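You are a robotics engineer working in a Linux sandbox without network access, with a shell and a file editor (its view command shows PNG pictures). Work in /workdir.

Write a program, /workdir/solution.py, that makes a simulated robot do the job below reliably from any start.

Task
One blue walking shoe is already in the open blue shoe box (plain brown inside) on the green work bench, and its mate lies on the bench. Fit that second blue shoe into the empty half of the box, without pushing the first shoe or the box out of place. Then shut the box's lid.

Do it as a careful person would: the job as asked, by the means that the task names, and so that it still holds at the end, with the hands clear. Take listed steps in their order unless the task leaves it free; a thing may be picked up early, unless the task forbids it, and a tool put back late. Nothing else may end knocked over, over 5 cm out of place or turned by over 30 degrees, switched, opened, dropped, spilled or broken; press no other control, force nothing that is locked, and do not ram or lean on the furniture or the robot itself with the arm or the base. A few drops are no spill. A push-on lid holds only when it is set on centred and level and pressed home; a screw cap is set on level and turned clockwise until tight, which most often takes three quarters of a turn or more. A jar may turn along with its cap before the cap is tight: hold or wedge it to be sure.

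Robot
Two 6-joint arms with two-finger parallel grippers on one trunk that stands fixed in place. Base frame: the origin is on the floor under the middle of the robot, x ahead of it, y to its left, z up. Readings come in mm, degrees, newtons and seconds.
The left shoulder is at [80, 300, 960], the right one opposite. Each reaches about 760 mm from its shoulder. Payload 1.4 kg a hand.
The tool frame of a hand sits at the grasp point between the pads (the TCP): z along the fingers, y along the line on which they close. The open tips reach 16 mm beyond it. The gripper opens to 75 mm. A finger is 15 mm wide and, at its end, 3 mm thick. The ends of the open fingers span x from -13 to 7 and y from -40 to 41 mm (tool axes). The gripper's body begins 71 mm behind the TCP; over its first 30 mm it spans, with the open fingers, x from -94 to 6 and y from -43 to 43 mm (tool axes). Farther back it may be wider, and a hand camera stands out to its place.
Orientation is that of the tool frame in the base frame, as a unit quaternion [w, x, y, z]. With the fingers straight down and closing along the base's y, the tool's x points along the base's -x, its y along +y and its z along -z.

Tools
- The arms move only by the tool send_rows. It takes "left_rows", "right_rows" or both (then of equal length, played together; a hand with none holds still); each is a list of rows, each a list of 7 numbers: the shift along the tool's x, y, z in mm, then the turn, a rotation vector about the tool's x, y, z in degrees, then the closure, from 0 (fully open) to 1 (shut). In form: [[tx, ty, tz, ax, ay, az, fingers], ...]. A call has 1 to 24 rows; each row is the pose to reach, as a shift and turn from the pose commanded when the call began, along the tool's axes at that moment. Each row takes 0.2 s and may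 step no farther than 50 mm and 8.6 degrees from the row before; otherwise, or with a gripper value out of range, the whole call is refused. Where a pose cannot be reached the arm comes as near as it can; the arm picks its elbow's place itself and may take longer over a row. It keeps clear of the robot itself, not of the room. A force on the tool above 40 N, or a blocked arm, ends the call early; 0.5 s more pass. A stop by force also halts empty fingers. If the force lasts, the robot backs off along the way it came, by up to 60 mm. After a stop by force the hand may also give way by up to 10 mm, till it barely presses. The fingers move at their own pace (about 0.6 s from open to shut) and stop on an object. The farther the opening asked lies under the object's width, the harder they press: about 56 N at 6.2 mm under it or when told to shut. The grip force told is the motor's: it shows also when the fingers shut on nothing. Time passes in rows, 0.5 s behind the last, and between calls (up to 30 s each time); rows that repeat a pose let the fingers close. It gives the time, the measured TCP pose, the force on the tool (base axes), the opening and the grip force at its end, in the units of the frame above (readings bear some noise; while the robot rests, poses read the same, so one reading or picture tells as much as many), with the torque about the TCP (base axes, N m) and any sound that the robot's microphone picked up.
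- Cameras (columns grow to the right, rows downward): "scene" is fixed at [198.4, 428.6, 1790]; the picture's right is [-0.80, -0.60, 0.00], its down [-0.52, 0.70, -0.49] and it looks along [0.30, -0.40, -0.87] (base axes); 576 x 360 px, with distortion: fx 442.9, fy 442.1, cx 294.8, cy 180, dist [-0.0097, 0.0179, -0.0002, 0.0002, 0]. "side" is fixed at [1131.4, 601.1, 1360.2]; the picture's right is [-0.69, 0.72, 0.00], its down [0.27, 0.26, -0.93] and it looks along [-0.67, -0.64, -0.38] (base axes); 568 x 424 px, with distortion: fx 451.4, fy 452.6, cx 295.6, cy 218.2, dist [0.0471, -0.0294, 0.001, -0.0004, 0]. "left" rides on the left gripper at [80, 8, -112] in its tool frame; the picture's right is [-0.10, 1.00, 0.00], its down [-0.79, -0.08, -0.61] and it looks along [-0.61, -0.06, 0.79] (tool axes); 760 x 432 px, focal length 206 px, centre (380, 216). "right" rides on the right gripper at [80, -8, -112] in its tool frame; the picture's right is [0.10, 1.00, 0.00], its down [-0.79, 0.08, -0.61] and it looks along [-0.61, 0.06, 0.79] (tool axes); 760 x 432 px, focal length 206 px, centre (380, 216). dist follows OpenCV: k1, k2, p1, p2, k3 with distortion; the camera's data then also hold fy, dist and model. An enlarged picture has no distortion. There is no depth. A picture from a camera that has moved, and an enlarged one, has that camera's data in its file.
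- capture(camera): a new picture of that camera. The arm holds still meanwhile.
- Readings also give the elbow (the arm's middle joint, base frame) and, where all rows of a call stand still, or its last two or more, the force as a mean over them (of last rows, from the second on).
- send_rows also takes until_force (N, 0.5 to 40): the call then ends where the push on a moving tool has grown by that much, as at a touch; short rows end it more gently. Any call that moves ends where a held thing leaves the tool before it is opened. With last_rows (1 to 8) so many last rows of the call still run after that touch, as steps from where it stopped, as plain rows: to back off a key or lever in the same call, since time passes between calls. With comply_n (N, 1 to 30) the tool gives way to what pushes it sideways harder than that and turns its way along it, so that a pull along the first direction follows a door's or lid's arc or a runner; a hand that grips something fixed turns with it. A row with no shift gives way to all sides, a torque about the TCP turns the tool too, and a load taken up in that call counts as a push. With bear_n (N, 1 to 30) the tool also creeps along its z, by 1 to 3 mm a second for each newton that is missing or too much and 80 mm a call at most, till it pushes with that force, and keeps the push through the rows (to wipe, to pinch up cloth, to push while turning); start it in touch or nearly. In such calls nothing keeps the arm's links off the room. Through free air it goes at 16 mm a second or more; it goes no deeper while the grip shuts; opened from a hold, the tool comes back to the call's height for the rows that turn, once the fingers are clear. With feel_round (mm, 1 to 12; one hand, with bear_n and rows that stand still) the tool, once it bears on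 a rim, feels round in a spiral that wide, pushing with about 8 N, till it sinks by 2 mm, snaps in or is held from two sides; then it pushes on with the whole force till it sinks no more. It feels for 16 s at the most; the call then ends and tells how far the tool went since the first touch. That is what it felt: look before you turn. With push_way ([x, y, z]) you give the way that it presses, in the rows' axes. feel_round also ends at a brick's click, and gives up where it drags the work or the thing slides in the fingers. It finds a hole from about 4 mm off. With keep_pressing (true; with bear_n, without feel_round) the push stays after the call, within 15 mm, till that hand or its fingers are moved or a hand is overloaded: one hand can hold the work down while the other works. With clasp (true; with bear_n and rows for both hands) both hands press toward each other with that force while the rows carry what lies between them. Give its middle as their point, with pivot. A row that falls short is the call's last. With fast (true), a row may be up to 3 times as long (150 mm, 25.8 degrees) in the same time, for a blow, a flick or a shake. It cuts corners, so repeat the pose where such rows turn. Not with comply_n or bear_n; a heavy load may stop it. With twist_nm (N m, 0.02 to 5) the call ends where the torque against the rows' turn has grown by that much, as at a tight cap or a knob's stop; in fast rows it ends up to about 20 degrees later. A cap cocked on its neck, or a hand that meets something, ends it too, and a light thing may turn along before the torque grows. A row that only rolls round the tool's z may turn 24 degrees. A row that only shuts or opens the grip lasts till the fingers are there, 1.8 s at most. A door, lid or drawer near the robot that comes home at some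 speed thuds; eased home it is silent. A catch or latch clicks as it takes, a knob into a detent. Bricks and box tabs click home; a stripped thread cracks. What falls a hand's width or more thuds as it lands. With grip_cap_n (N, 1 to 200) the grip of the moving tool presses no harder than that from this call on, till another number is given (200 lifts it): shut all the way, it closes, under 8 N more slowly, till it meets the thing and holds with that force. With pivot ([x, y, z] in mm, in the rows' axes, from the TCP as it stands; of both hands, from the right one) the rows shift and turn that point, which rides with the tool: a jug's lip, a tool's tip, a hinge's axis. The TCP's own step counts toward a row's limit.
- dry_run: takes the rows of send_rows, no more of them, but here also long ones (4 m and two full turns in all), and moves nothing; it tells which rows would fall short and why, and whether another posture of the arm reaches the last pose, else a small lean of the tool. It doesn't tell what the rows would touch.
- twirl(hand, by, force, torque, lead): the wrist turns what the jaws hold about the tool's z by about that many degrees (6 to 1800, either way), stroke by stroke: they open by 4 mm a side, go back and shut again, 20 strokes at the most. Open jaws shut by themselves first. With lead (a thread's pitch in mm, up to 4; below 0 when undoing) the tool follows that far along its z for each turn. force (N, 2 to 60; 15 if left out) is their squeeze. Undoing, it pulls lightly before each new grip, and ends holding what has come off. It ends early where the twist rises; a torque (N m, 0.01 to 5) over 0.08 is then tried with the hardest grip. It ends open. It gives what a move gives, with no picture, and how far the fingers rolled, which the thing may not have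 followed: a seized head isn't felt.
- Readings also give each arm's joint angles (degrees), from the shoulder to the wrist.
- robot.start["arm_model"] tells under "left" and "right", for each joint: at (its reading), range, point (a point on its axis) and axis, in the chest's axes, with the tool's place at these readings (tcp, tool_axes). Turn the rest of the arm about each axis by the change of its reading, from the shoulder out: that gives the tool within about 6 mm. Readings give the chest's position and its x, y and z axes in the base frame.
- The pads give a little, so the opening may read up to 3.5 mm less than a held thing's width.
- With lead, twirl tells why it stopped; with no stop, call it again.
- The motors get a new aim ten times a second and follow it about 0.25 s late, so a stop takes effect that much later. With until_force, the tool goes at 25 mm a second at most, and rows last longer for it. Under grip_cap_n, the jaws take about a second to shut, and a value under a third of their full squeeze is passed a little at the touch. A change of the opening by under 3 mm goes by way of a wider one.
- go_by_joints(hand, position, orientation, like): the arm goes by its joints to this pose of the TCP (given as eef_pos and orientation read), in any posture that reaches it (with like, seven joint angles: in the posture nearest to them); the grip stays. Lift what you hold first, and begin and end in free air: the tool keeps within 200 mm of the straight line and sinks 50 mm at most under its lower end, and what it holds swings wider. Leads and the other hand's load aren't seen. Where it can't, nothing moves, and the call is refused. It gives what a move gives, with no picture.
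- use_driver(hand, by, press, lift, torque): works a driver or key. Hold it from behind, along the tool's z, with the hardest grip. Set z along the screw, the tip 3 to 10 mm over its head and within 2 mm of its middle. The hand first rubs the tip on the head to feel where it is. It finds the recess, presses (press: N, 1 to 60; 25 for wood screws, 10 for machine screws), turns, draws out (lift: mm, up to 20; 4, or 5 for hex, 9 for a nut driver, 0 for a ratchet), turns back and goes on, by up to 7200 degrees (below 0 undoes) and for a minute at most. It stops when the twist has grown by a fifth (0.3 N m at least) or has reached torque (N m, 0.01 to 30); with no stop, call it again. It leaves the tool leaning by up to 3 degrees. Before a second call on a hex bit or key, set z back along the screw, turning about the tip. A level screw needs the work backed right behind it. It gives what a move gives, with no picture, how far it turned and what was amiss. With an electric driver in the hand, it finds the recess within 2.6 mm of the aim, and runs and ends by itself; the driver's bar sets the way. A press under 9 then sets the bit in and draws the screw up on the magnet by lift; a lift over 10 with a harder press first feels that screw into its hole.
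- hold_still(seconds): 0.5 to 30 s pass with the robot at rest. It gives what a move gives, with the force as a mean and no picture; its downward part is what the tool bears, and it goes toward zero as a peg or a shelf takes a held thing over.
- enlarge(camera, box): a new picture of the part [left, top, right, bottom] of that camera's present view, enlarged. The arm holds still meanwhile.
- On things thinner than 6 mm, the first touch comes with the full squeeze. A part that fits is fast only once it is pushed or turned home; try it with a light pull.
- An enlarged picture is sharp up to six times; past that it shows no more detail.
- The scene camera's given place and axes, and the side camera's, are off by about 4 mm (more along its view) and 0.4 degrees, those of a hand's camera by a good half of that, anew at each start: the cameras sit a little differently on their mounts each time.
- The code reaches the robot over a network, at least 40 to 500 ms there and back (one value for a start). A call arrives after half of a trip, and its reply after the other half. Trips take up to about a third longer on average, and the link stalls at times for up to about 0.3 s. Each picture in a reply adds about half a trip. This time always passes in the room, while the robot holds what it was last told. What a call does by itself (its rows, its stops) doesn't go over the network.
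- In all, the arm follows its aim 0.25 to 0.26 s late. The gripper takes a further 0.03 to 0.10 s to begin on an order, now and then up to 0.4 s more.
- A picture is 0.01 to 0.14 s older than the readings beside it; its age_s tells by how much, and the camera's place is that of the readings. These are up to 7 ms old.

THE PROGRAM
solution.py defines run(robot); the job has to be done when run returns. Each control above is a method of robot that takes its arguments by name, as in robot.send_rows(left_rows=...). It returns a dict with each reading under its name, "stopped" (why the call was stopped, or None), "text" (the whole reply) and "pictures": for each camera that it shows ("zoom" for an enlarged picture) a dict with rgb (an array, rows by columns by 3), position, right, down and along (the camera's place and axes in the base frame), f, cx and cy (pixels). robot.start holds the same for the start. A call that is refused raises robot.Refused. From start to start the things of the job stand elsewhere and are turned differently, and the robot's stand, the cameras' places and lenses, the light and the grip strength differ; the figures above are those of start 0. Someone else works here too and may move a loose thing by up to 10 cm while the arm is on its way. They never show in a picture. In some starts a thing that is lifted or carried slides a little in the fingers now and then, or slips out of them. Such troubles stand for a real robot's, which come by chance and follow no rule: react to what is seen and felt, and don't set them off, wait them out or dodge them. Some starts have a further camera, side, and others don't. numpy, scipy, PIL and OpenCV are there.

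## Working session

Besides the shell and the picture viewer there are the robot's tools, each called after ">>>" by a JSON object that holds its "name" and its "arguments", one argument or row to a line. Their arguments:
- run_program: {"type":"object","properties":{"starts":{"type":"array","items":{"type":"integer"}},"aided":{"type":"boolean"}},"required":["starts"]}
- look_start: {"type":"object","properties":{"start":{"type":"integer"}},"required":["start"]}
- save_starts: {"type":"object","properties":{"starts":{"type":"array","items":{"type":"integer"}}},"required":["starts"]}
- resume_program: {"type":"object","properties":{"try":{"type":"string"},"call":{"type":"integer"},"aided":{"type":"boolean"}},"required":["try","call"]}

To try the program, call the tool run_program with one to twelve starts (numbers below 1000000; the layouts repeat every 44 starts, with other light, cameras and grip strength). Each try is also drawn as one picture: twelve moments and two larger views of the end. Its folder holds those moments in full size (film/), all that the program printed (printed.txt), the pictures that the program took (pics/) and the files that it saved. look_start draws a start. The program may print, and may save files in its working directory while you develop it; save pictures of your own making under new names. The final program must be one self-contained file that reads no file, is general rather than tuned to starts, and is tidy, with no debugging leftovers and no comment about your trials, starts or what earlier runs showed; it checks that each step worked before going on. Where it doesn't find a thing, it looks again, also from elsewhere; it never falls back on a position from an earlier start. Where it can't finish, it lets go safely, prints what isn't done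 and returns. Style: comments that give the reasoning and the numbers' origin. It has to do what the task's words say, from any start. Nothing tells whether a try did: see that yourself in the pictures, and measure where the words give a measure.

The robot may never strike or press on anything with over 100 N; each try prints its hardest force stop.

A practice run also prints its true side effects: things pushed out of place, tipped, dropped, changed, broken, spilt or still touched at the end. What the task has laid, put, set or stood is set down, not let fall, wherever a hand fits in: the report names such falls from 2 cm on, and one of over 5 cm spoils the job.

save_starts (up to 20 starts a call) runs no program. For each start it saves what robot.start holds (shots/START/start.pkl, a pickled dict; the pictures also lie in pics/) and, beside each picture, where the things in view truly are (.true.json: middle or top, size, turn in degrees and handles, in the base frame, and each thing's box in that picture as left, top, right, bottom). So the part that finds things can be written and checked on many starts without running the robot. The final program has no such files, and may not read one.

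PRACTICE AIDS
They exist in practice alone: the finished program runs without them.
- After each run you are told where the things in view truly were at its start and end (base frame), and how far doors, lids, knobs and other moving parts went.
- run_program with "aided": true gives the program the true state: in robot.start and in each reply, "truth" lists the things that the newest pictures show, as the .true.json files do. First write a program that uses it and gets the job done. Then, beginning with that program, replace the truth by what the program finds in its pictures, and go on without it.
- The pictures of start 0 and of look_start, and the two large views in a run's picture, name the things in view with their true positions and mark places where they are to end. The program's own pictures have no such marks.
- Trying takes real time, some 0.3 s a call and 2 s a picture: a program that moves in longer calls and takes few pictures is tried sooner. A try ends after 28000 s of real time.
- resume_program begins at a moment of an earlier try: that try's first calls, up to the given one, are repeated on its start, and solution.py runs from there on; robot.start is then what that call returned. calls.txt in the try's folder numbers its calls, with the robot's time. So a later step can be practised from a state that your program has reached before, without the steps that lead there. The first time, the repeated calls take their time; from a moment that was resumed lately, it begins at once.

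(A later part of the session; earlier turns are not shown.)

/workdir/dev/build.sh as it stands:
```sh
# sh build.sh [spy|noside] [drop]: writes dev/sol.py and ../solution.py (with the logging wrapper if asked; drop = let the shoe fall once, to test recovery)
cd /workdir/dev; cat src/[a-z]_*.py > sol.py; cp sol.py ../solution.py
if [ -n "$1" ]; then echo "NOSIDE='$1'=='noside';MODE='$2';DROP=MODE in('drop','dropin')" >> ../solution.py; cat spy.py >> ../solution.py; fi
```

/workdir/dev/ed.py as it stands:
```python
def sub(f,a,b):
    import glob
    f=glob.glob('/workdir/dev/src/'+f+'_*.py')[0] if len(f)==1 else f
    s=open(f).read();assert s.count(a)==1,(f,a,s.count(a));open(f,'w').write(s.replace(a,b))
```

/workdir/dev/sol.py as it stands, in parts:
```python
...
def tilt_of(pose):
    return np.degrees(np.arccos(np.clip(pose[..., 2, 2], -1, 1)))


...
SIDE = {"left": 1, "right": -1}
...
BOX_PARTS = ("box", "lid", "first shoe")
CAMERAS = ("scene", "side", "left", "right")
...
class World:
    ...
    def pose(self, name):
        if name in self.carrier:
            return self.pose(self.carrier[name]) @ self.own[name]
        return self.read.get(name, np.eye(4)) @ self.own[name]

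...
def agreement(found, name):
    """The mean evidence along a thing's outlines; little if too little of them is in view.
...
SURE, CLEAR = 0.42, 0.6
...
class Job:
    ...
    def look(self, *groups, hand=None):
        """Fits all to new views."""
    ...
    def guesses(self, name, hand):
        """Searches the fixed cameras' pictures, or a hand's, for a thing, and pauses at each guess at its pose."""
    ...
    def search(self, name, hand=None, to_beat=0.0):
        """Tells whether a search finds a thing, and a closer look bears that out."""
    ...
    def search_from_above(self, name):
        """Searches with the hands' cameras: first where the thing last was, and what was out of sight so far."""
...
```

```bash
cd /workdir/dev; cat spy.py; ls ../runs | tail -5; cat ../runs/035_start941/dbg.txt | tail -80 | cut -c1-220
```

```text
# ---- dev only ----
import pickle, time, copy
np.set_printoptions(suppress=True, precision=1, linewidth=200)
DBG=open('dbg.txt','w')
_print=print
def say(*a): _print(*a,file=DBG,flush=True)
def print(*a): _print(*a);say('%3d'%len(CALLS),*a)
LOG=[];CALLS=[];TRUTH={}
class Spy:
    def __init__(s,r):
        s.r=r;s.start=r.start;s.Refused=r.Refused;s.t(r.start)
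        if NOSIDE: s.start=dict(r.start);s.start['pictures']={k:v for k,v in r.start['pictures'].items() if k!='side'}
    def t(s,o):
        if o.get('truth'): TRUTH.setdefault('all',[]).append(o['truth'])
    def __getattr__(s,n):
        def f(**k):
            o=getattr(s.r,n)(**k);s.t(o)
            CALLS.append((n,k,{a:b for a,b in o.items() if a not in('pictures',)}))
            if 'heard' in o['text']: say('#',len(CALLS),[l for l in o['text'].split('\n') if 'heard' in l])
            return o
        return f
_vi=View.__init__
def vi(s,camera,picture,cast,carrier):
    if MODE=='blind' and camera not in SIDE:
        _vi(s,camera,picture,cast,carrier);t=min((t for t in TRUTH['all'][0] if t['name']=='walking shoe'),key=lambda t:t['centre'][2])
        P=apply(about(Z,np.arange(0,360,20)),[[165,0,-40],[165,0,40]]).reshape(-1,3)+t['centre'];picture=dict(picture)
        picture['rgb']=cv2.fillConvexPoly(np.array(picture['rgb'],order='C'),cv2.convexHull(s.project(P).astype(np.int32)),(70,45,30))
    _vi(s,camera,picture,cast,carrier);p=dict(picture);p['rgb']=cv2.imencode('.png',np.ascontiguousarray(p['rgb']))[1];s.raw=(camera,p,cast,carrier)
View.__init__=vi
def truths():
    box=None;sh={};lid=None
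    for th in TRUTH.get('all',[])[-6:]:
        for t in th:
            if t['name']=='blue shoe box' and 'centre' in t: box=t
            if t['name'].endswith('box lid'): lid=t['now']
        s=[t for t in th if t['name']=='walking shoe']
        if len(s)>=len(sh): sh=s
    return box,lid,sh
def report(w,tag,found=None):
    box,lid,sh=truths();o='%3d %s'%(len(CALLS),tag)
    if box and 'box' in w.own:
        B=on_bench(*box['centre'][:2],box['yaw']);E=inverse(B)@w.pose('box');o+=' box%s lid%+.0f'%(np.r_[(w.pose('box')-B)[:2,3],heading_of(E)],w.lid_angle-(lid or 0))
        if 'shoe' in w.own and sh:
            S=inverse(w.pose('box'))@w.pose('shoe');c=apply(S,[[0,0,39]])[0]
            t=min(sh,key=lambda t:length(apply(inverse(B),[t['centre']])[0]-c));tc=apply(inverse(B),[t['centre']])[0]
            o+=' shoe%s'%np.r_[c-tc,(heading_of(S)-t['yaw']+box['yaw']+180)%360-180,tilt_of(S)-t['tilt']]
    if found: o+=' '+' '.join('%s.%s=%.2f/%d'%(c[:2],n[:2],p.mean(),len(p)) for (c,n),p in found.items() if n in('box','shoe') and len(p)>9)
    say(o)
_fit=World.fit
def fit(w,views):
    st=copy.deepcopy({k:getattr(w,k) for k in('own','read','postures','gaps','carrier')});f=_fit(w,views)
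    if not(LOG and LOG[-1]['ids']==[id(v) for v in views] and LOG[-1]['call']==len(CALLS)):
        LOG.append(dict(call=len(CALLS),ids=[id(v) for v in views],state=st,views=[v.raw for v in views],truth=truths()))
    LOG[-1]['after']=dict(w.own)
    return f
World.fit=fit
_look=Job.look
def look(s,*a,**k):
    f=_look(s,*a,**k);report(s.world,'look',f);return f
Job.look=look
_send=Arms.send
def send(s,hand,aims):
    try:_send(s,hand,aims)
    finally: CALLS[-1][2].update(aim=s.aims[hand],hand=hand,q=s.world.postures[hand],held=s.world.carrier.get('shoe'),shoe=s.world.own.get('shoe'))
Arms.send=send
def kind_of(p):
    k,l=np.argwhere(np.abs(PINCHES-p).max((2,3))<1e-6)[0];return str(HOLD_KINDS[k].astype(int).tolist()+[LEANS[l]]).replace(' ','')
if DROP:
    _pib=Job.put_in_box
    def pib(s):
        if getattr(s,'dropped',0): return _pib(s)
        s.dropped=1;h=s.holder;rng=np.random.default_rng(int(abs(s.world.read['scene'][0,3])*10));room=s.room(h);side=rng.random()<.35
        for _ in range(20000):
            if side:
                g=shift([*rng.uniform(-100,100,2),0])@s.taken_from@about(Z,rng.uniform(-50,50))@about(X,rng.choice([-1,1])*75);g=shift((50-height_of(g))*Z)@g
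            else:
                g=s.world.pose('box')@shift([rng.uniform(-110,110),rng.uniform(-130,10),0])@about(Z,rng.uniform(-35,35)+180*rng.integers(2))@about(X,rng.uniform(-20,20));g=shift((140-height_of(g))*Z)@g
            q=posture_for(h,g@inverse(s.hold()))
            if slack_of(q)>5 and room.for_arm(h,q,7)>25 and room.for_shoe(g)>25 and read_map(s.world.inside,place_of(g)[None])[0]>110: break
        else: q=posture_for(h,s.way_down(s.goals())[0])
        if MODE=='dropin': q=posture_for(h,s.way_down(s.goals())[0])
        s.go(h,q);s.arms.rest();s.arms.grip(h,30);s.arms.grip(h,0);raise Trouble('DEV DROP')
    Job.put_in_box=pib
if MODE=='pinch':
    def work(s):
        s.search('box');s.search('shoe');s.survey('box','first shoe','shoe');w=s.world;w.map_bench(s.eyes.whole(['scene'])[0]);done=set()
        _g=Arms.grip
        def grip(a,hand,gap):
            if gap==0: say('   at',(inverse(w.pose('shoe'))@w.pose(hand))[:3,3]-s.pin[:3,3],'lead',a.lead(hand))
            _g(a,hand,gap)
        Arms.grip=grip
        for _ in range(9):
            c=np.array([pinch_cost(s.room(but=['shoe']),h,w.pose('shoe'),PINCHES[:,:2]) for h in SIDE]);c=np.maximum(c,c[...,:1])
            new=lambda k,l:(HOLD_KINDS[k,2] in(0,50,52))*2+(HOLD_KINDS[k,3] not in(-72,-52))+l*.6
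            opts=[(new(k,l)+w.random.random()*1.5-sum(d[0]==k%(len(HOLDS)//2) for d in done),h,k,l) for h,k,l in np.argwhere(c<1.5) if (k%(len(HOLDS)//2),l) not in done]
            if not opts: break
            _,h,k,l=max(opts);done.add((k%(len(HOLDS)//2),l));h=list(SIDE)[h];s.pin=PINCHES[k,l];say('PINCH',h,kind_of(s.pin))
            if travel(w.postures[OTHER[h]],PARKED[OTHER[h]])>60: s.park()
            try:
                rt=Route(0,h,s.pin,HOLDS[k],None);s.line_up(rt);s.take(rt);E=inverse(w.own['shoe'])
                say('   held',E[:3,3]-PINCHES[k,0,:3,3],turn_of(E@HOLDS[k]),w.gaps[h])
            except Trouble as t: say('   TROUBLE',t)
            s.free_hands();s.look(['shoe'],hand=h)
    Job.work=work
_sl=Job.see_lid
def see_lid(s,hand=None):
    a=_sl(s,hand);report(s.world,'see_lid %.0f'%a)
    if MODE=='slide' and not getattr(s,'slid',0): s.world.lid_angle=a=108
    return a
Job.see_lid=see_lid
_bs=Job.box_has_slid
def bs(s):
    b=s.world.own['box'];r=_bs(s);s.slid=1;say('%3d slid'%len(CALLS),r,place_of(inverse(b)@LOG[-1]['after']['box'])[:2],'lid %.0f true'%s.world.lid_angle,truths()[1]);return r
Job.box_has_slid=bs
_rl=Job.reach_for_lid
def rl(s,a):
    h,t,an=_rl(s,a)
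    if MODE=='slide' and not getattr(s,'slid',0): t=np.array(t);t[1:]=shift(-45*Z)@t[1:];t[0]=shift(-15*Z)@t[0]
    return h,t,an
Job.reach_for_lid=rl
_br=best_route
def best_route(*a):
    r=_br(*a);say('route %.1f'%r.cost,r.hand,r.hand and kind_of(r.pinch),None if r.stop is None else (r.stop[:2,3],round(heading_of(r.stop))),len(a[3]));return r
_run=run
def run(robot):
    t=time.process_time()
    try:_run(Spy(robot))
    finally:
        pickle.dump((LOG,CALLS),open('log.pkl','wb'));say('cpu %.0f calls %d'%(time.process_time()-t,len(CALLS)))
033_start946
033_start947
033_start948
034_start941
035_start941
 46 look box[ -2.6 -16.9  -4.4] lid+1 sc.bo=0.02/152 le.bo=0.68/191
 50 look box[-1.7 -0.9 -0.1] lid+1 shoe[-1.1  0.6  0.   0.3  0. ] sc.sh=0.73/143
route 6.3 right [1,180,0,-38,-25] (array([ 355., -230.]), -60) 1118
route 2.1 right [1,180,15,-58,7.0] (array([ 405., -140.]), 120) 1216
 56 look box[ 3.3 -0.3 -0. ] lid+1 shoe[ 4.1  0.3  0.  -0.   0. ] sc.bo=0.19/149 sc.sh=0.71/65 ri.bo=0.54/70 ri.sh=0.60/90
 59 look box[-0.3  0.3 -0.1] lid+1 shoe[ 3.1 -1.4  0.  -1.1  0. ] sc.bo=0.19/187 sc.sh=0.76/52
 62 see_lid 151 box[ 5.   0.1 -0.1] lid+1 shoe[ 4.4  0.4  0.  -0.   0. ]
 66 slid False [ 4.7 -0.1] lid 151 true 150.0
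 69 slid False [ 6.6 -0.7] lid 144 true 145.9
 72 slid False [ 7.7 -1.5] lid 136 true 137.6
 75 slid False [ 7.5 -1.7] lid 129 true 129.8
 78 slid False [ 4.3 -1.1] lid 122 true 122.7
 81 slid False [4.2 2.7] lid 115 true 114.7
 84 slid False [2.9 1. ] lid 107 true 107.5
 87 slid False [1.2 2. ] lid 100 true 99.6
 90 slid False [1.2 2. ] lid 100 true 99.6
 93 see_lid 101 box[ 3.9 -1.8 -0.2] lid+1 shoe[ 6.6 -0.6  0.   0.2  0. ]
 98 look box[ 4.7 -2.1 -0.1] lid+1 shoe[ 5.  -0.5  0.   0.   0. ] sc.bo=0.37/693 sc.sh=0.74/364
101 look sc.bo=0.27/281 sc.sh=0.76/98
104 look sc.bo=0.28/326 sc.sh=0.79/69
111 look box[ 3.1 -2.9 -0.3] lid+1 shoe[ 5.1 -1.7  0.  -0.9  0. ] sc.bo=0.30/312 sc.sh=0.75/55 le.bo=0.67/85
route 2.1 right [1,180,15,-38,7.0] (array([ 430., -200.]), -60) 1452
119 look box[0.3 0.1 0. ] lid+1 shoe[ 2.4 -0.4 -0.  -0.2  0. ] sc.bo=0.91/98 sc.sh=0.72/181 ri.bo=0.78/186 ri.sh=0.82/108
124 look box[-1.   2.8  0.1] lid-0 shoe[ 1.2  0.4 -0.  -0.4  0. ] sc.bo=0.90/98 sc.sh=0.71/163 ri.bo=0.88/187 ri.sh=0.79/116
135 look box[-0.4  3.2  0. ] lid+2 shoe[1.2 2.6 5.2 0.  0.4] sc.bo=0.84/108 sc.sh=0.66/111 ri.bo=0.88/191 ri.sh=0.80/93
140 look box[2.9 4.  0.3] lid+2 shoe[ 3.9  2.1  6.8 -0.3  0.2] sc.bo=0.77/98 sc.sh=0.74/119 ri.bo=0.95/195 ri.sh=0.79/94
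152 look box[ 4.9 -0.7 -0.1] lid+2 shoe[ 4.5 -0.8  0.  -0.5  0. ] sc.bo=0.41/385 sc.sh=0.79/275
155 look sc.bo=0.26/281 sc.sh=0.80/84
route 0.9 left [-1,0,35,-72,7.0] None 1276
162 look box[-1.8 -2.8 -0.7] lid+1 shoe[-2.6  2.1  0.   0.1  0. ] sc.bo=0.78/107 sc.sh=0.75/179 le.bo=0.66/55 le.sh=0.71/119
167 look box[-0.5 -5.6 -0.1] lid+2 shoe[ 3.3 -0.3  0.  -0.4  0. ] sc.bo=0.85/102 sc.sh=0.78/175 le.bo=0.51/111 le.sh=0.77/130
178 look box[-1.1 -5.6 -0. ] lid+1 shoe[ 2.7  0.5  3.1 -0.   0.8] sc.bo=0.85/98 sc.sh=0.75/156 le.bo=0.45/116 le.sh=0.74/95
183 look box[ 0.8 -4.3  0. ] lid+1 shoe[ 1.9  0.7  4.1 -0.3 -0.1] sc.bo=0.16/228 sc.sh=0.58/99 le.bo=0.72/72 le.sh=0.85/93
186 look box[-0.2 -3.8 -0.1] lid+7 shoe[ 2.3 -0.1  4.1 -0.8 -1.2] sc.bo=0.18/254 sc.sh=0.52/123
191 look box[ 1.4 -3.9 -0. ] lid+1 shoe[ 2.7  2.1  4.6 -1.2 -0.8] sc.bo=0.18/229 sc.sh=0.57/108 le.bo=0.59/74 le.sh=0.83/95
194 look box[-1.9 -3.7 -0.2] lid+7 shoe[-0.3  2.4  6.4 -1.4  1.9] sc.bo=0.20/249 sc.sh=0.60/117
199 look box[ 3.2 -4.1 -0. ] lid+1 shoe[ 3.5  2.5  7.9 -1.5  0.7] sc.bo=0.21/264 sc.sh=0.29/86 le.bo=0.71/143 le.sh=0.75/43
202 look box[-74.1   4.   -0.2] lid+1 shoe[-74.1   3.9   8.5  -0.8   4.1] sc.bo=0.23/221 sc.sh=0.30/110
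211 look box[ 1.8 -4.6 -0.1] lid+1 shoe[-4.1  1.3  0.  -1.2  0. ] sc.bo=0.22/261 sc.sh=0.27/61 le.bo=0.77/134 le.sh=0.73/63
215 look box[ 6.7 -4.1 -0. ] lid+1 shoe[ 6.5 -1.7  0.   0.9  0. ] sc.bo=0.30/549 sc.sh=0.37/223
218 look sc.bo=0.25/276 sc.sh=0.32/106
221 look sc.bo=0.39/254 sc.sh=0.36/141
224 look sc.bo=0.46/194 sc.sh=0.61/82
route 9.2 left [1,0,52,-54,7.0] (array([580., 280.]), -20) 1520
230 look box[ 0.1 -0.3 -0. ] lid+1 shoe[  0.3  -8.7 -11.4   8.5  19. ] sc.bo=0.41/204 sc.sh=0.37/73 le.bo=0.72/72 le.sh=0.46/145
233 look box[ 4.7 -0.2 -0.3] lid+1 shoe[  6.6  -7.6 -12.3   7.3  17.4] sc.bo=0.38/251 sc.sh=0.39/66
236 look box[ 5.3 -0.5 -0.4] lid+1 shoe[ 60.1  18.2  36.3 -32.4  43.7] sc.bo=0.71/101 sc.sh=0.53/62
236 Looking again: the shoe is no longer where it was.
240 look box[ 4.  -2.9  0. ] lid+1 shoe[ 51.5  17.1  26.  -35.9  54.9] sc.bo=0.40/404 sc.sh=0.58/153
243 look sc.bo=0.24/283 sc.sh=0.61/49
246 look sc.bo=0.73/101 sc.sh=0.54/114
249 look sc.bo=0.49/183 sc.sh=0.62/83
route inf None None None 1499
255 look sc.bo=0.24/280 sc.sh=0.79/52 le.bo=0.69/75
256 Looking again: no hand can bring the shoe into the box from where it lies.
260 look sc.bo=0.31/505 sc.sh=0.69/141
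263 look sc.bo=0.25/281 sc.sh=0.71/55
route inf None None None 1666
269 look box[ 2.5 -2.8  0.1] lid+1 shoe[ 13.4 -15.4 -18.6   5.5  28.5] sc.bo=0.25/278 sc.sh=0.65/61 le.bo=0.77/85 le.sh=0.39/34
272 look box[ 4.4 -1.7 -0.3] lid+1 shoe[ 16.9 -14.7 -16.8   4.9  27.5] sc.bo=0.39/235 sc.sh=0.57/91
275 look box[ 4.8  1.2 -0.3] lid+1 shoe[ 16.9 -12.3 -10.9  13.9  36.2] sc.bo=0.46/194 sc.sh=0.60/83
275 Looking again: the shoe is no longer where it was.
279 look box[ 6.  -0.5 -0.1] lid+1 shoe[ 17.1 -13.8 -13.   15.2  34.6] sc.bo=0.32/493 sc.sh=0.67/124
282 look sc.bo=0.25/278 sc.sh=0.67/50
route 9.4 left [1,0,52,-54,7.0] (array([505., 280.]), -20) 1609
288 look box[ 0.1 -1.4 -0.1] lid+1 shoe[  1.  -10.9 -18.4   9.6  22.3] sc.bo=0.41/202 sc.sh=0.34/62 le.bo=0.75/73 le.sh=0.52/112
291 look box[ 5.6 -0.7 -0.3] lid+1 shoe[ 10.2 -10.7 -18.2   8.9  19.1] sc.bo=0.37/263 sc.sh=0.41/54
294 look box[ 5.5 -0.1 -0.5] lid+1 shoe[ 20.9 -41.7  92.5 148.4  46.6] sc.bo=0.74/128 sc.sh=0.51/58
294 Looking again: the shoe is no longer where it was.
298 look box[ 6.8 -1.5  0. ] lid+1 shoe[ 20.7 -38.1  91.1 152.2  50.6] sc.bo=0.44/437 sc.sh=0.38/165
301 look sc.bo=0.25/282 sc.sh=0.42/61
304 look sc.bo=0.77/157 sc.sh=0.35/114
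307 look sc.bo=0.45/203 sc.sh=0.63/91
route 9.2 left [1,0,52,-54,7.0] (array([505., 280.]), -20) 1672
313 look box[-0.3 -0.5 -0.2] lid+1 shoe[ -1.3  -7.5 -14.8   7.4  20.6] sc.bo=0.40/209 sc.sh=0.44/80 le.bo=0.74/73 le.sh=0.50/121
316 look box[ 5.3 -1.1 -0.2] lid+1 shoe[  6.2  -8.9 -14.    8.8  18. ] sc.bo=0.37/270 sc.sh=0.38/63
319 look box[ 8.2 -0.5 -0.2] lid+1 shoe[74.2 -6.9  0.7 -0.6 36.3] sc.bo=0.60/178 sc.sh=0.49/63
319 Looking again: the shoe is no longer where it was.
319 Not done: the second shoe is not in the box and the lid is not shut.  The reason: the shoe is no longer where it was.
cpu 630 calls 320
```

```bash
cd /workdir/dev; cat replay.py; head -30 ../runs/035_start941/dbg.txt | cut -c1-220; cat src/f_robot.py
```

```text
from sol import *
from common import sheet
import pickle,sys,copy,glob
np.set_printoptions(suppress=True,precision=1,linewidth=200)
def getlog(r): return pickle.load(open(f'/workdir/runs/{r}/log.pkl','rb'))
def mkview(raw):
    c,p,cast,car=raw;p=dict(p);p['rgb']=cv2.imdecode(p['rgb'],1);v=View(c,p,cast,car);v.rgb=p['rgb'];return v
def setup(e,after=False):
    w=World();w.__dict__.update(copy.deepcopy(e['state']))
    if after: w.own=dict(e['after'])
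    for d in (w.own,w.carrier):
        if 'first' in d: d['first shoe']=d.pop('first')
    return w,[mkview(r) for r in e['views']]
def draw(w,vs):
    ims={id(v):np.ascontiguousarray(v.rgb[...,::-1]) for v in vs}
    for v,n,pl,_,_ in w.edges(vs):
        for p in v.project(apply(w.pose(n),pl)): cv2.circle(ims[id(v)],tuple(np.rint(p).astype(int).tolist()),1,dict(box=(0,255,255),lid=(255,0,255),first=(0,255,0),shoe=(0,0,255))[n.split()[0]],-1)
    return list(ims.values())
if __name__=='__main__':
    L,C=getlog(sys.argv[1]);ims=[]
    for c in sys.argv[2:]:
        e=[e for e in L if e['call']==int(c)][-1];ims+=draw(*setup(e,True))
    sheet(ims,min(3,len(ims)),'/tmp/v.png',(576,345) if len(ims)>2 else None)
  3 look box[-9.1  2.  -0.1] lid+1 sc.bo=0.19/190
  6 look
  9 look box[-9.1  2.2 -0.2] lid+1 sc.bo=0.19/186
 15 look sc.bo=0.01/179 ri.bo=0.57/121
 22 look sc.bo=0.09/204 ri.bo=0.66/168
 26 look sc.bo=0.05/152
 32 look box[  6.2 -15.4  -4.3] lid+1 sc.bo=0.01/171 ri.bo=0.80/157
 39 look sc.bo=0.00/141 ri.bo=0.56/103
 46 look box[ -2.6 -16.9  -4.4] lid+1 sc.bo=0.02/152 le.bo=0.68/191
 50 look box[-1.7 -0.9 -0.1] lid+1 shoe[-1.1  0.6  0.   0.3  0. ] sc.sh=0.73/143
route 6.3 right [1,180,0,-38,-25] (array([ 355., -230.]), -60) 1118
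route 2.1 right [1,180,15,-58,7.0] (array([ 405., -140.]), 120) 1216
 56 look box[ 3.3 -0.3 -0. ] lid+1 shoe[ 4.1  0.3  0.  -0.   0. ] sc.bo=0.19/149 sc.sh=0.71/65 ri.bo=0.54/70 ri.sh=0.60/90
 59 look box[-0.3  0.3 -0.1] lid+1 shoe[ 3.1 -1.4  0.  -1.1  0. ] sc.bo=0.19/187 sc.sh=0.76/52
 62 see_lid 151 box[ 5.   0.1 -0.1] lid+1 shoe[ 4.4  0.4  0.  -0.   0. ]
 66 slid False [ 4.7 -0.1] lid 151 true 150.0
 69 slid False [ 6.6 -0.7] lid 144 true 145.9
 72 slid False [ 7.7 -1.5] lid 136 true 137.6
 75 slid False [ 7.5 -1.7] lid 129 true 129.8
 78 slid False [ 4.3 -1.1] lid 122 true 122.7
 81 slid False [4.2 2.7] lid 115 true 114.7
 84 slid False [2.9 1. ] lid 107 true 107.5
 87 slid False [1.2 2. ] lid 100 true 99.6
 90 slid False [1.2 2. ] lid 100 true 99.6
 93 see_lid 101 box[ 3.9 -1.8 -0.2] lid+1 shoe[ 6.6 -0.6  0.   0.2  0. ]
 98 look box[ 4.7 -2.1 -0.1] lid+1 shoe[ 5.  -0.5  0.   0.   0. ] sc.bo=0.37/693 sc.sh=0.74/364
101 look sc.bo=0.27/281 sc.sh=0.76/98
104 look sc.bo=0.28/326 sc.sh=0.79/69
111 look box[ 3.1 -2.9 -0.3] lid+1 shoe[ 5.1 -1.7  0.  -0.9  0. ] sc.bo=0.30/312 sc.sh=0.75/55 le.bo=0.67/85
route 2.1 right [1,180,15,-38,7.0] (array([ 430., -200.]), -60) 1452
# ---------------------------------------------------------------------------------------------
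# Moving and looking
# ---------------------------------------------------------------------------------------------

# A row may step 50 mm and 8.6 degrees, so a degree of turn counts as 5.5 mm.
BRISK, STEADY, GENTLE = 36.0, 22.0, 9.0     # mm a row: with an empty hand, with the shoe, close to things
MOST_ROWS = 24
FREE_LEAD, LOADED_LEAD = 2.0, 4.5           # degrees by which a joint trails its aim, without and with the shoe
MOST_LEAD = 10.0                            # a joint that trails so far is being held back
MOST_FRICTION = 16.0                        # mm; friction alone keeps the tool off by half of that
SMALL_TURNS = grid(*[np.arange(-12, 13, 2)] * 3)


def nearest_posture(hand, tool):
    """The posture for a tool pose.  Where a limit is in the way, the tool keeps its place and turns a little."""
    postures = posture_for(hand, turned_in_place(tool, SMALL_TURNS))
    best = np.argmin(length(SMALL_TURNS) - 10 * np.minimum(slack_of(postures), 0))
    return postures[best].clip(LOWEST, HIGHEST)


class Arms:
    """Moves the arms.  Their joints are soft, so each aim is kept as far ahead of the reading as it last was."""

    def __init__(self, robot, world):
        self.robot, self.world = robot, world
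        self.note(robot.start)
        self.aims, self.gaps = dict(world.postures), dict(world.gaps)

    def note(self, reply):
        """Takes over the readings of a reply."""
        for hand in SIDE:
            tool = shift(reply[f"{hand}_eef_pos"])
            tool[:3, :3] = Rotation.from_quat(np.roll(reply[f"{hand}_orientation"], -1)).as_matrix()
            self.world.read[hand], self.world.postures[hand] = tool, posture_for(hand, tool)
            self.world.gaps[hand] = reply[f"{hand}_finger_gap"]

    def rest(self, seconds=0.5):
        self.note(self.robot.hold_still(seconds=seconds))

    def lead(self, hand):
        return self.aims[hand] - self.world.postures[hand]

    def rows(self, hand, aims):
        steps = inverse(tool_of(hand, self.aims[hand])) @ tool_of(hand, aims)
        closure = np.full(len(aims), np.clip(1 - self.gaps[hand] / FULL_GAP, 0, 1))
        return {f"{hand}_rows": np.c_[place_of(steps), turn_of(steps), closure].tolist()}

    def send(self, hand, aims):
        """Sends a row for each of these postures."""
        for part in np.array_split(aims, -(-len(aims) // MOST_ROWS)):
            reply = self.robot.send_rows(**self.rows(hand, part))
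            self.note(reply)
            self.aims[hand] = part[-1]
            if reply["stopped"] or np.abs(self.lead(hand)).max() > MOST_LEAD:
                self.give_in(hand, reply)

    def give_in(self, hand, reply):
        """Aims the arm at where it is.  The robot does so by itself, unless the arm was softly held back."""
        posture = self.world.postures[hand]
        if not reply["stopped"] and "out of reach" not in reply["text"]:
            self.note(self.robot.send_rows(**self.rows(hand, np.linspace(self.aims[hand], posture, MOST_ROWS))))
        self.aims[hand] = posture
        raise Trouble(f"the {hand} arm did not get there ({reply['stopped'] or 'it fell short'})")

    def follow(self, hand, postures, pace):
        """Goes through these postures, straight in the joints, at an even pace of the tool."""
        # More lead than friction and load explain comes from a touch; keeping it would only press harder.
        most = LOADED_LEAD if hand in self.world.carrier.values() else FREE_LEAD
        corners = [self.aims[hand], *(np.array(postures) + self.lead(hand).clip(-most, most))]
        fine = np.concatenate([joint_steps(a, b, 4) for a, b in zip(corners, corners[1:])])
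        tools = tool_of(hand, fine)
        steps = inverse(tools[:-1]) @ tools[1:]
        self.send(hand, spaced(fine, np.maximum(length(place_of(steps)), 5.5 * length(turn_of(steps))), pace)[1:])

    def slide(self, hand, tool, pace=GENTLE):
        """Goes straight till the tool reads this pose."""
        self.follow(hand, [nearest_posture(hand, step) for step in between(self.world.read[hand], tool, 5)[1:]], pace)

    def settle(self, hand, tool, tolerance):
        """Goes straight to a pose, and again where friction or a load has kept the arm off it."""
        tool, before = tool_of(hand, nearest_posture(hand, tool)), np.inf
        for _ in range(4):
            off = inverse(tool) @ self.world.read[hand]
            distance = length(place_of(off))
            if distance < tolerance and length(turn_of(off)) < tolerance / 2:
                return
            if distance > max(MOST_FRICTION, before / 2):
                raise Trouble(f"something is in the {hand} hand's way")
            self.slide(hand, tool)
            before = distance

    def grip(self, hand, gap):
        """Sets the opening; five rows give the fingers the second that they need."""
        self.gaps[hand] = gap
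        self.send(hand, np.tile(self.aims[hand], (5, 1)))


class Eyes:
    """Takes pictures and turns them into views."""

    def __init__(self, robot, world):
        self.robot, self.world = robot, world
        pictures = robot.start["pictures"]
        self.fixed = [camera for camera in ("scene", "side") if camera in pictures]
        world.read.update({camera: shift(pictures[camera]["position"]) for camera in self.fixed})
        self.casts = {camera: colour_cast(picture) for camera, picture in pictures.items()}
        self.at_start = {camera: self.view(camera, picture) for camera, picture in pictures.items()}

    def view(self, camera, picture):
        return View(camera, picture, self.casts[camera], self.world.read[camera])

    def whole(self, cameras):
        return [self.view(camera, self.robot.capture(camera=camera)["pictures"][camera]) for camera in cameras]

    def close_ups(self, *names):
        """An enlarged view of these things together from each fixed camera that has them in sight."""
        points = np.concatenate([self.world.extent(name) for name in names])
        views = []
        for camera in self.fixed:
            whole = self.at_start[camera]
            pixels = whole.project(points)
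            low, high = np.maximum(pixels.min(0) - 12, 0), np.minimum(pixels.max(0) + 12, whole.size)
            if (high - low > 30).all():
                reply = self.robot.enlarge(camera=camera, box=[int(side) for side in (*low, *high)])
                views.append(self.view(camera, reply["pictures"]["zoom"]))
        return views
```

```bash
cd /workdir/dev; export OMP_NUM_THREADS=1 OPENBLAS_NUM_THREADS=1; python3 replay.py 035_start941 211 215 230
```

```text
(no output)
```

View /tmp/v.png

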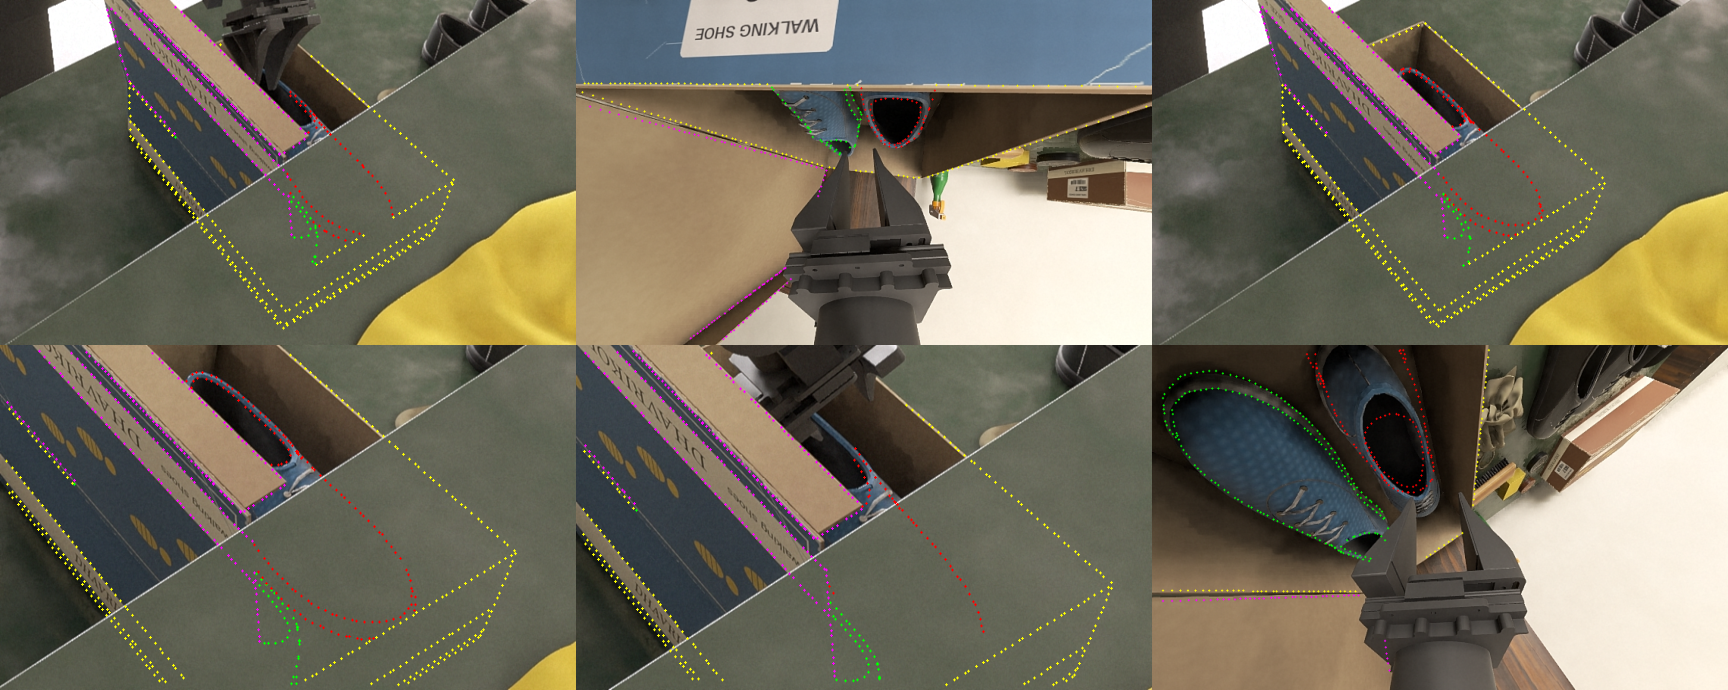

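```bash
cd /workdir/dev; cp -r src src_ctx7; cat > /tmp/e1.py <<'EOF'
from ed import sub
sub('g','''        """Tells whether a search finds a thing, and a closer look bears that out."""
        best, found = (max(SURE, to_beat), dict(self.world.own)), False
        for _ in self.guesses(name, hand):
            seen = agreement(self.look([name], hand=hand), name)
            if seen > best[0]:
                best, found = (seen, dict(self.world.own)), True
            if seen > CLEAR:
                break
        self.world.own = best[1]
        return found
''','''        """Tells whether the fixed cameras, or else a hand's, find a thing, and a closer look bears that out."""
        best, found = (max(SURE, to_beat), dict(self.world.own)), False
        for _ in itertools.chain(self.guesses(name), self.guesses(name, hand) if hand else []):
            seen = agreement(self.look([name], hand=hand), name)
            if seen > best[0]:
                best, found = (seen, dict(self.world.own)), True
            self.world.own = dict(best[1])
            if seen > CLEAR:
                break
        return found
''')
sub('g','def guesses(self, name, hand):','def guesses(self, name, hand=None):')
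sub('g','''            if seen < CLEAR and not self.search(name, to_beat=seen) and seen < SURE:
                self.search_from_above(name)

    def expect(self, name, found):
''','''            moved = seen < CLEAR and self.search(name, to_beat=seen)
            # Furniture may hide a thing from a fixed camera, or leave a part of the shoe that looks like a toppled one.
            if tilt_of(self.world.pose(name)) > 1 if moved else seen < SURE:
                self.search_from_above(name)

    def expect(self, name, hand, found):
''')
sub('g','''            self.search(name, to_beat=seen)
            if seen < SURE or''','''            self.search(name, hand, to_beat=seen)
            if seen < SURE or''')
sub('g','self.expect("shoe", self.look(["box", "shoe"], hand=hand))','self.expect("shoe", hand, self.look(["box", "shoe"], hand=hand))')
sub('g','self.expect("shoe", self.look(["shoe"], hand=hand))','self.expect("shoe", hand, self.look(["shoe"], hand=hand))')
sub('g','self.expect("box", self.check_hold','self.expect("box", hand, self.check_hold')
sub('g','self.expect("box", self.look(["box", "lid"], hand=hand))','self.expect("box", hand, self.look(["box", "lid"], hand=hand))')
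sub('d','''    Something unknown may stand before one camera, so the best one's word alone counts nearly as much.
    A wall seen edge-on gives no evidence, so what the box carries may speak for it too.
    """
    best = 0.0
    for things in ([name], BOX_PARTS if name == "box" else []):
        parts = [np.concatenate([[], *(found.get((camera, thing), []) for thing in things)]) for camera in CAMERAS]
        together = np.concatenate(parts)
        best = max(best, together.sum() / max(len(together), 40),
                   *(part.sum() / max(len(part), 60) - 0.15 for part in parts))
    return best
''','''    Something unknown may stand before one camera, so the best one's word alone counts nearly as much,
    most of all a hand's from near by.  A wall seen edge-on gives no evidence, so what the box carries
    may speak for it too.
    """
    best = 0.0
    for things in ([name], BOX_PARTS if name == "box" else []):
        parts = [np.concatenate([[], *(found.get((camera, thing), []) for thing in things)]) for camera in CAMERAS]
        together = np.concatenate(parts)
        best = max(best, together.sum() / max(len(together), 40))
        for camera, part in zip(CAMERAS, parts):
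            best = max(best, part.sum() / max(len(part), 60) - (0.1 if camera in SIDE else 0.15))
    return best
''')
EOF
python3 /tmp/e1.py 2>&1 || PYTHONPATH=. python3 /tmp/e1.py; diff -r src src_ctx7 | wc -l; sh build.sh noside
```

```text
Traceback (most recent call last):
  File "/tmp/e1.py", line 1, in <module>
    from ed import sub
ModuleNotFoundError: No module named 'ed'
62
```

```bash
cd /workdir/dev; cat > /tmp/e1.py <<'EOF'
from ed import sub
sub('g','''            self.world.own = dict(best[1])
            if seen > CLEAR:
                break
        return found
''','''            if seen > CLEAR:
                break
            # A wrong guess may have drawn the other poses off, too.
            self.world.own = dict(best[1])
        self.world.own = best[1]
        return found
''')
EOF
PYTHONPATH=. python3 /tmp/e1.py; sh build.sh noside
```

```text
(no output)
```

>>> {"name": "run_program", "arguments": {
  "starts": [941],
  "aided": true
}}

```text
start 941: the program ran to its end; ended at 1211 s after 430 calls; force stops 0; side effects: none; picture: runs/036_start941/film.png
truly, at the start (base frame, mm): walking shoe middle [450.0, -194.0, 819.0], turned 177.0 degrees; blue shoe box top [600.0, 62.0, 783.0], turned 175.0 degrees; blue shoe box lid middle [581.0, -150.0, 948.0], turned to 150.0 degrees (shut 0.0, open 150.0); right bench drawer middle [456.0, -337.0, 662.0], slid to 0.0 (shut 0.0, open 330.0); sole brush middle [600.0, -403.0, 797.0], turned -70.0 degrees; middle bench drawer middle [456.0, 170.0, 662.0], slid to 0.0 (shut 0.0, open 330.0); olive duster middle [656.0, 284.0, 793.0], its own corners [[718.0, 346.0, 781.0], [599.0, 325.0, 782.0], [599.0, 255.0, 782.0], [720.0, 249.0, 782.0]], 36% lying open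; school shoe middle [671.0, 425.0, 815.0], turned 4.0 degrees; blue shoe box middle [600.0, 62.0, 833.0], turned 175.0 degrees; walking shoe middle [592.0, 10.0, 823.0], turned 175.0 degrees; tie of the olive duster middle [755.0, 280.0, 782.0]; school shoe middle [669.0, 535.0, 815.0], turned 4.0 degrees; dark shoe brush middle [830.0, 280.0, 799.0], turned -84.0 degrees; right small cupboard door middle [824.0, -269.0, 1002.0], turned to 0.0 degrees (shut 0.0, open 112.0); left bench drawer middle [456.0, 677.0, 662.0], slid to 0.0 (shut 0.0, open 330.0)
truly, at the end (base frame, mm): walking shoe middle [603.0, 114.0, 823.0], turned -5.0 degrees; blue shoe box top [600.0, 62.0, 783.0], turned 175.0 degrees; blue shoe box lid middle [588.0, -68.0, 1004.0], turned to 100.0 degrees (shut 0.0, open 150.0)
truly, parts that move: blue shoe box lid turns from 0 (shut) to 150 (open) degrees: 150 at the start, 99.8 to 150 on the way, 100 at the end; right bench drawer slides from 0 (shut) to 330 (open) mm: 0 at the start, 0 to 0 on the way, 0 at the end; middle bench drawer slides from 0 (shut) to 330 (open) mm: 0 at the start, 0 to 0 on the way, 0 at the end; right small cupboard door turns from 0 (shut) to 112 (open) degrees: 0 at the start, 0 to 0 on the way, 0 at the end; left bench drawer slides from 0 (shut) to 330 (open) mm: 0 at the start, 0 to 0 on the way, 0 at the end; left small cupboard door turns from 0 (shut) to 112 (open) degrees: 0 at the start, 0 to 0 on the way, 0 at the end
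Looking again: the shoe is no longer where it was.
Looking again: the left arm did not get there (stopped in row 8 (left hand): the held thing left the tool; the commanded pose is now the measured one).
Looking again: the box is no longer where it was.
Looking again: the box is no longer where it was.
Looking again: the box is no longer where it was.
Looking again: the box is no longer where it was.
Not done: the lid is not shut.  The reason: the box is no longer where it was.
```

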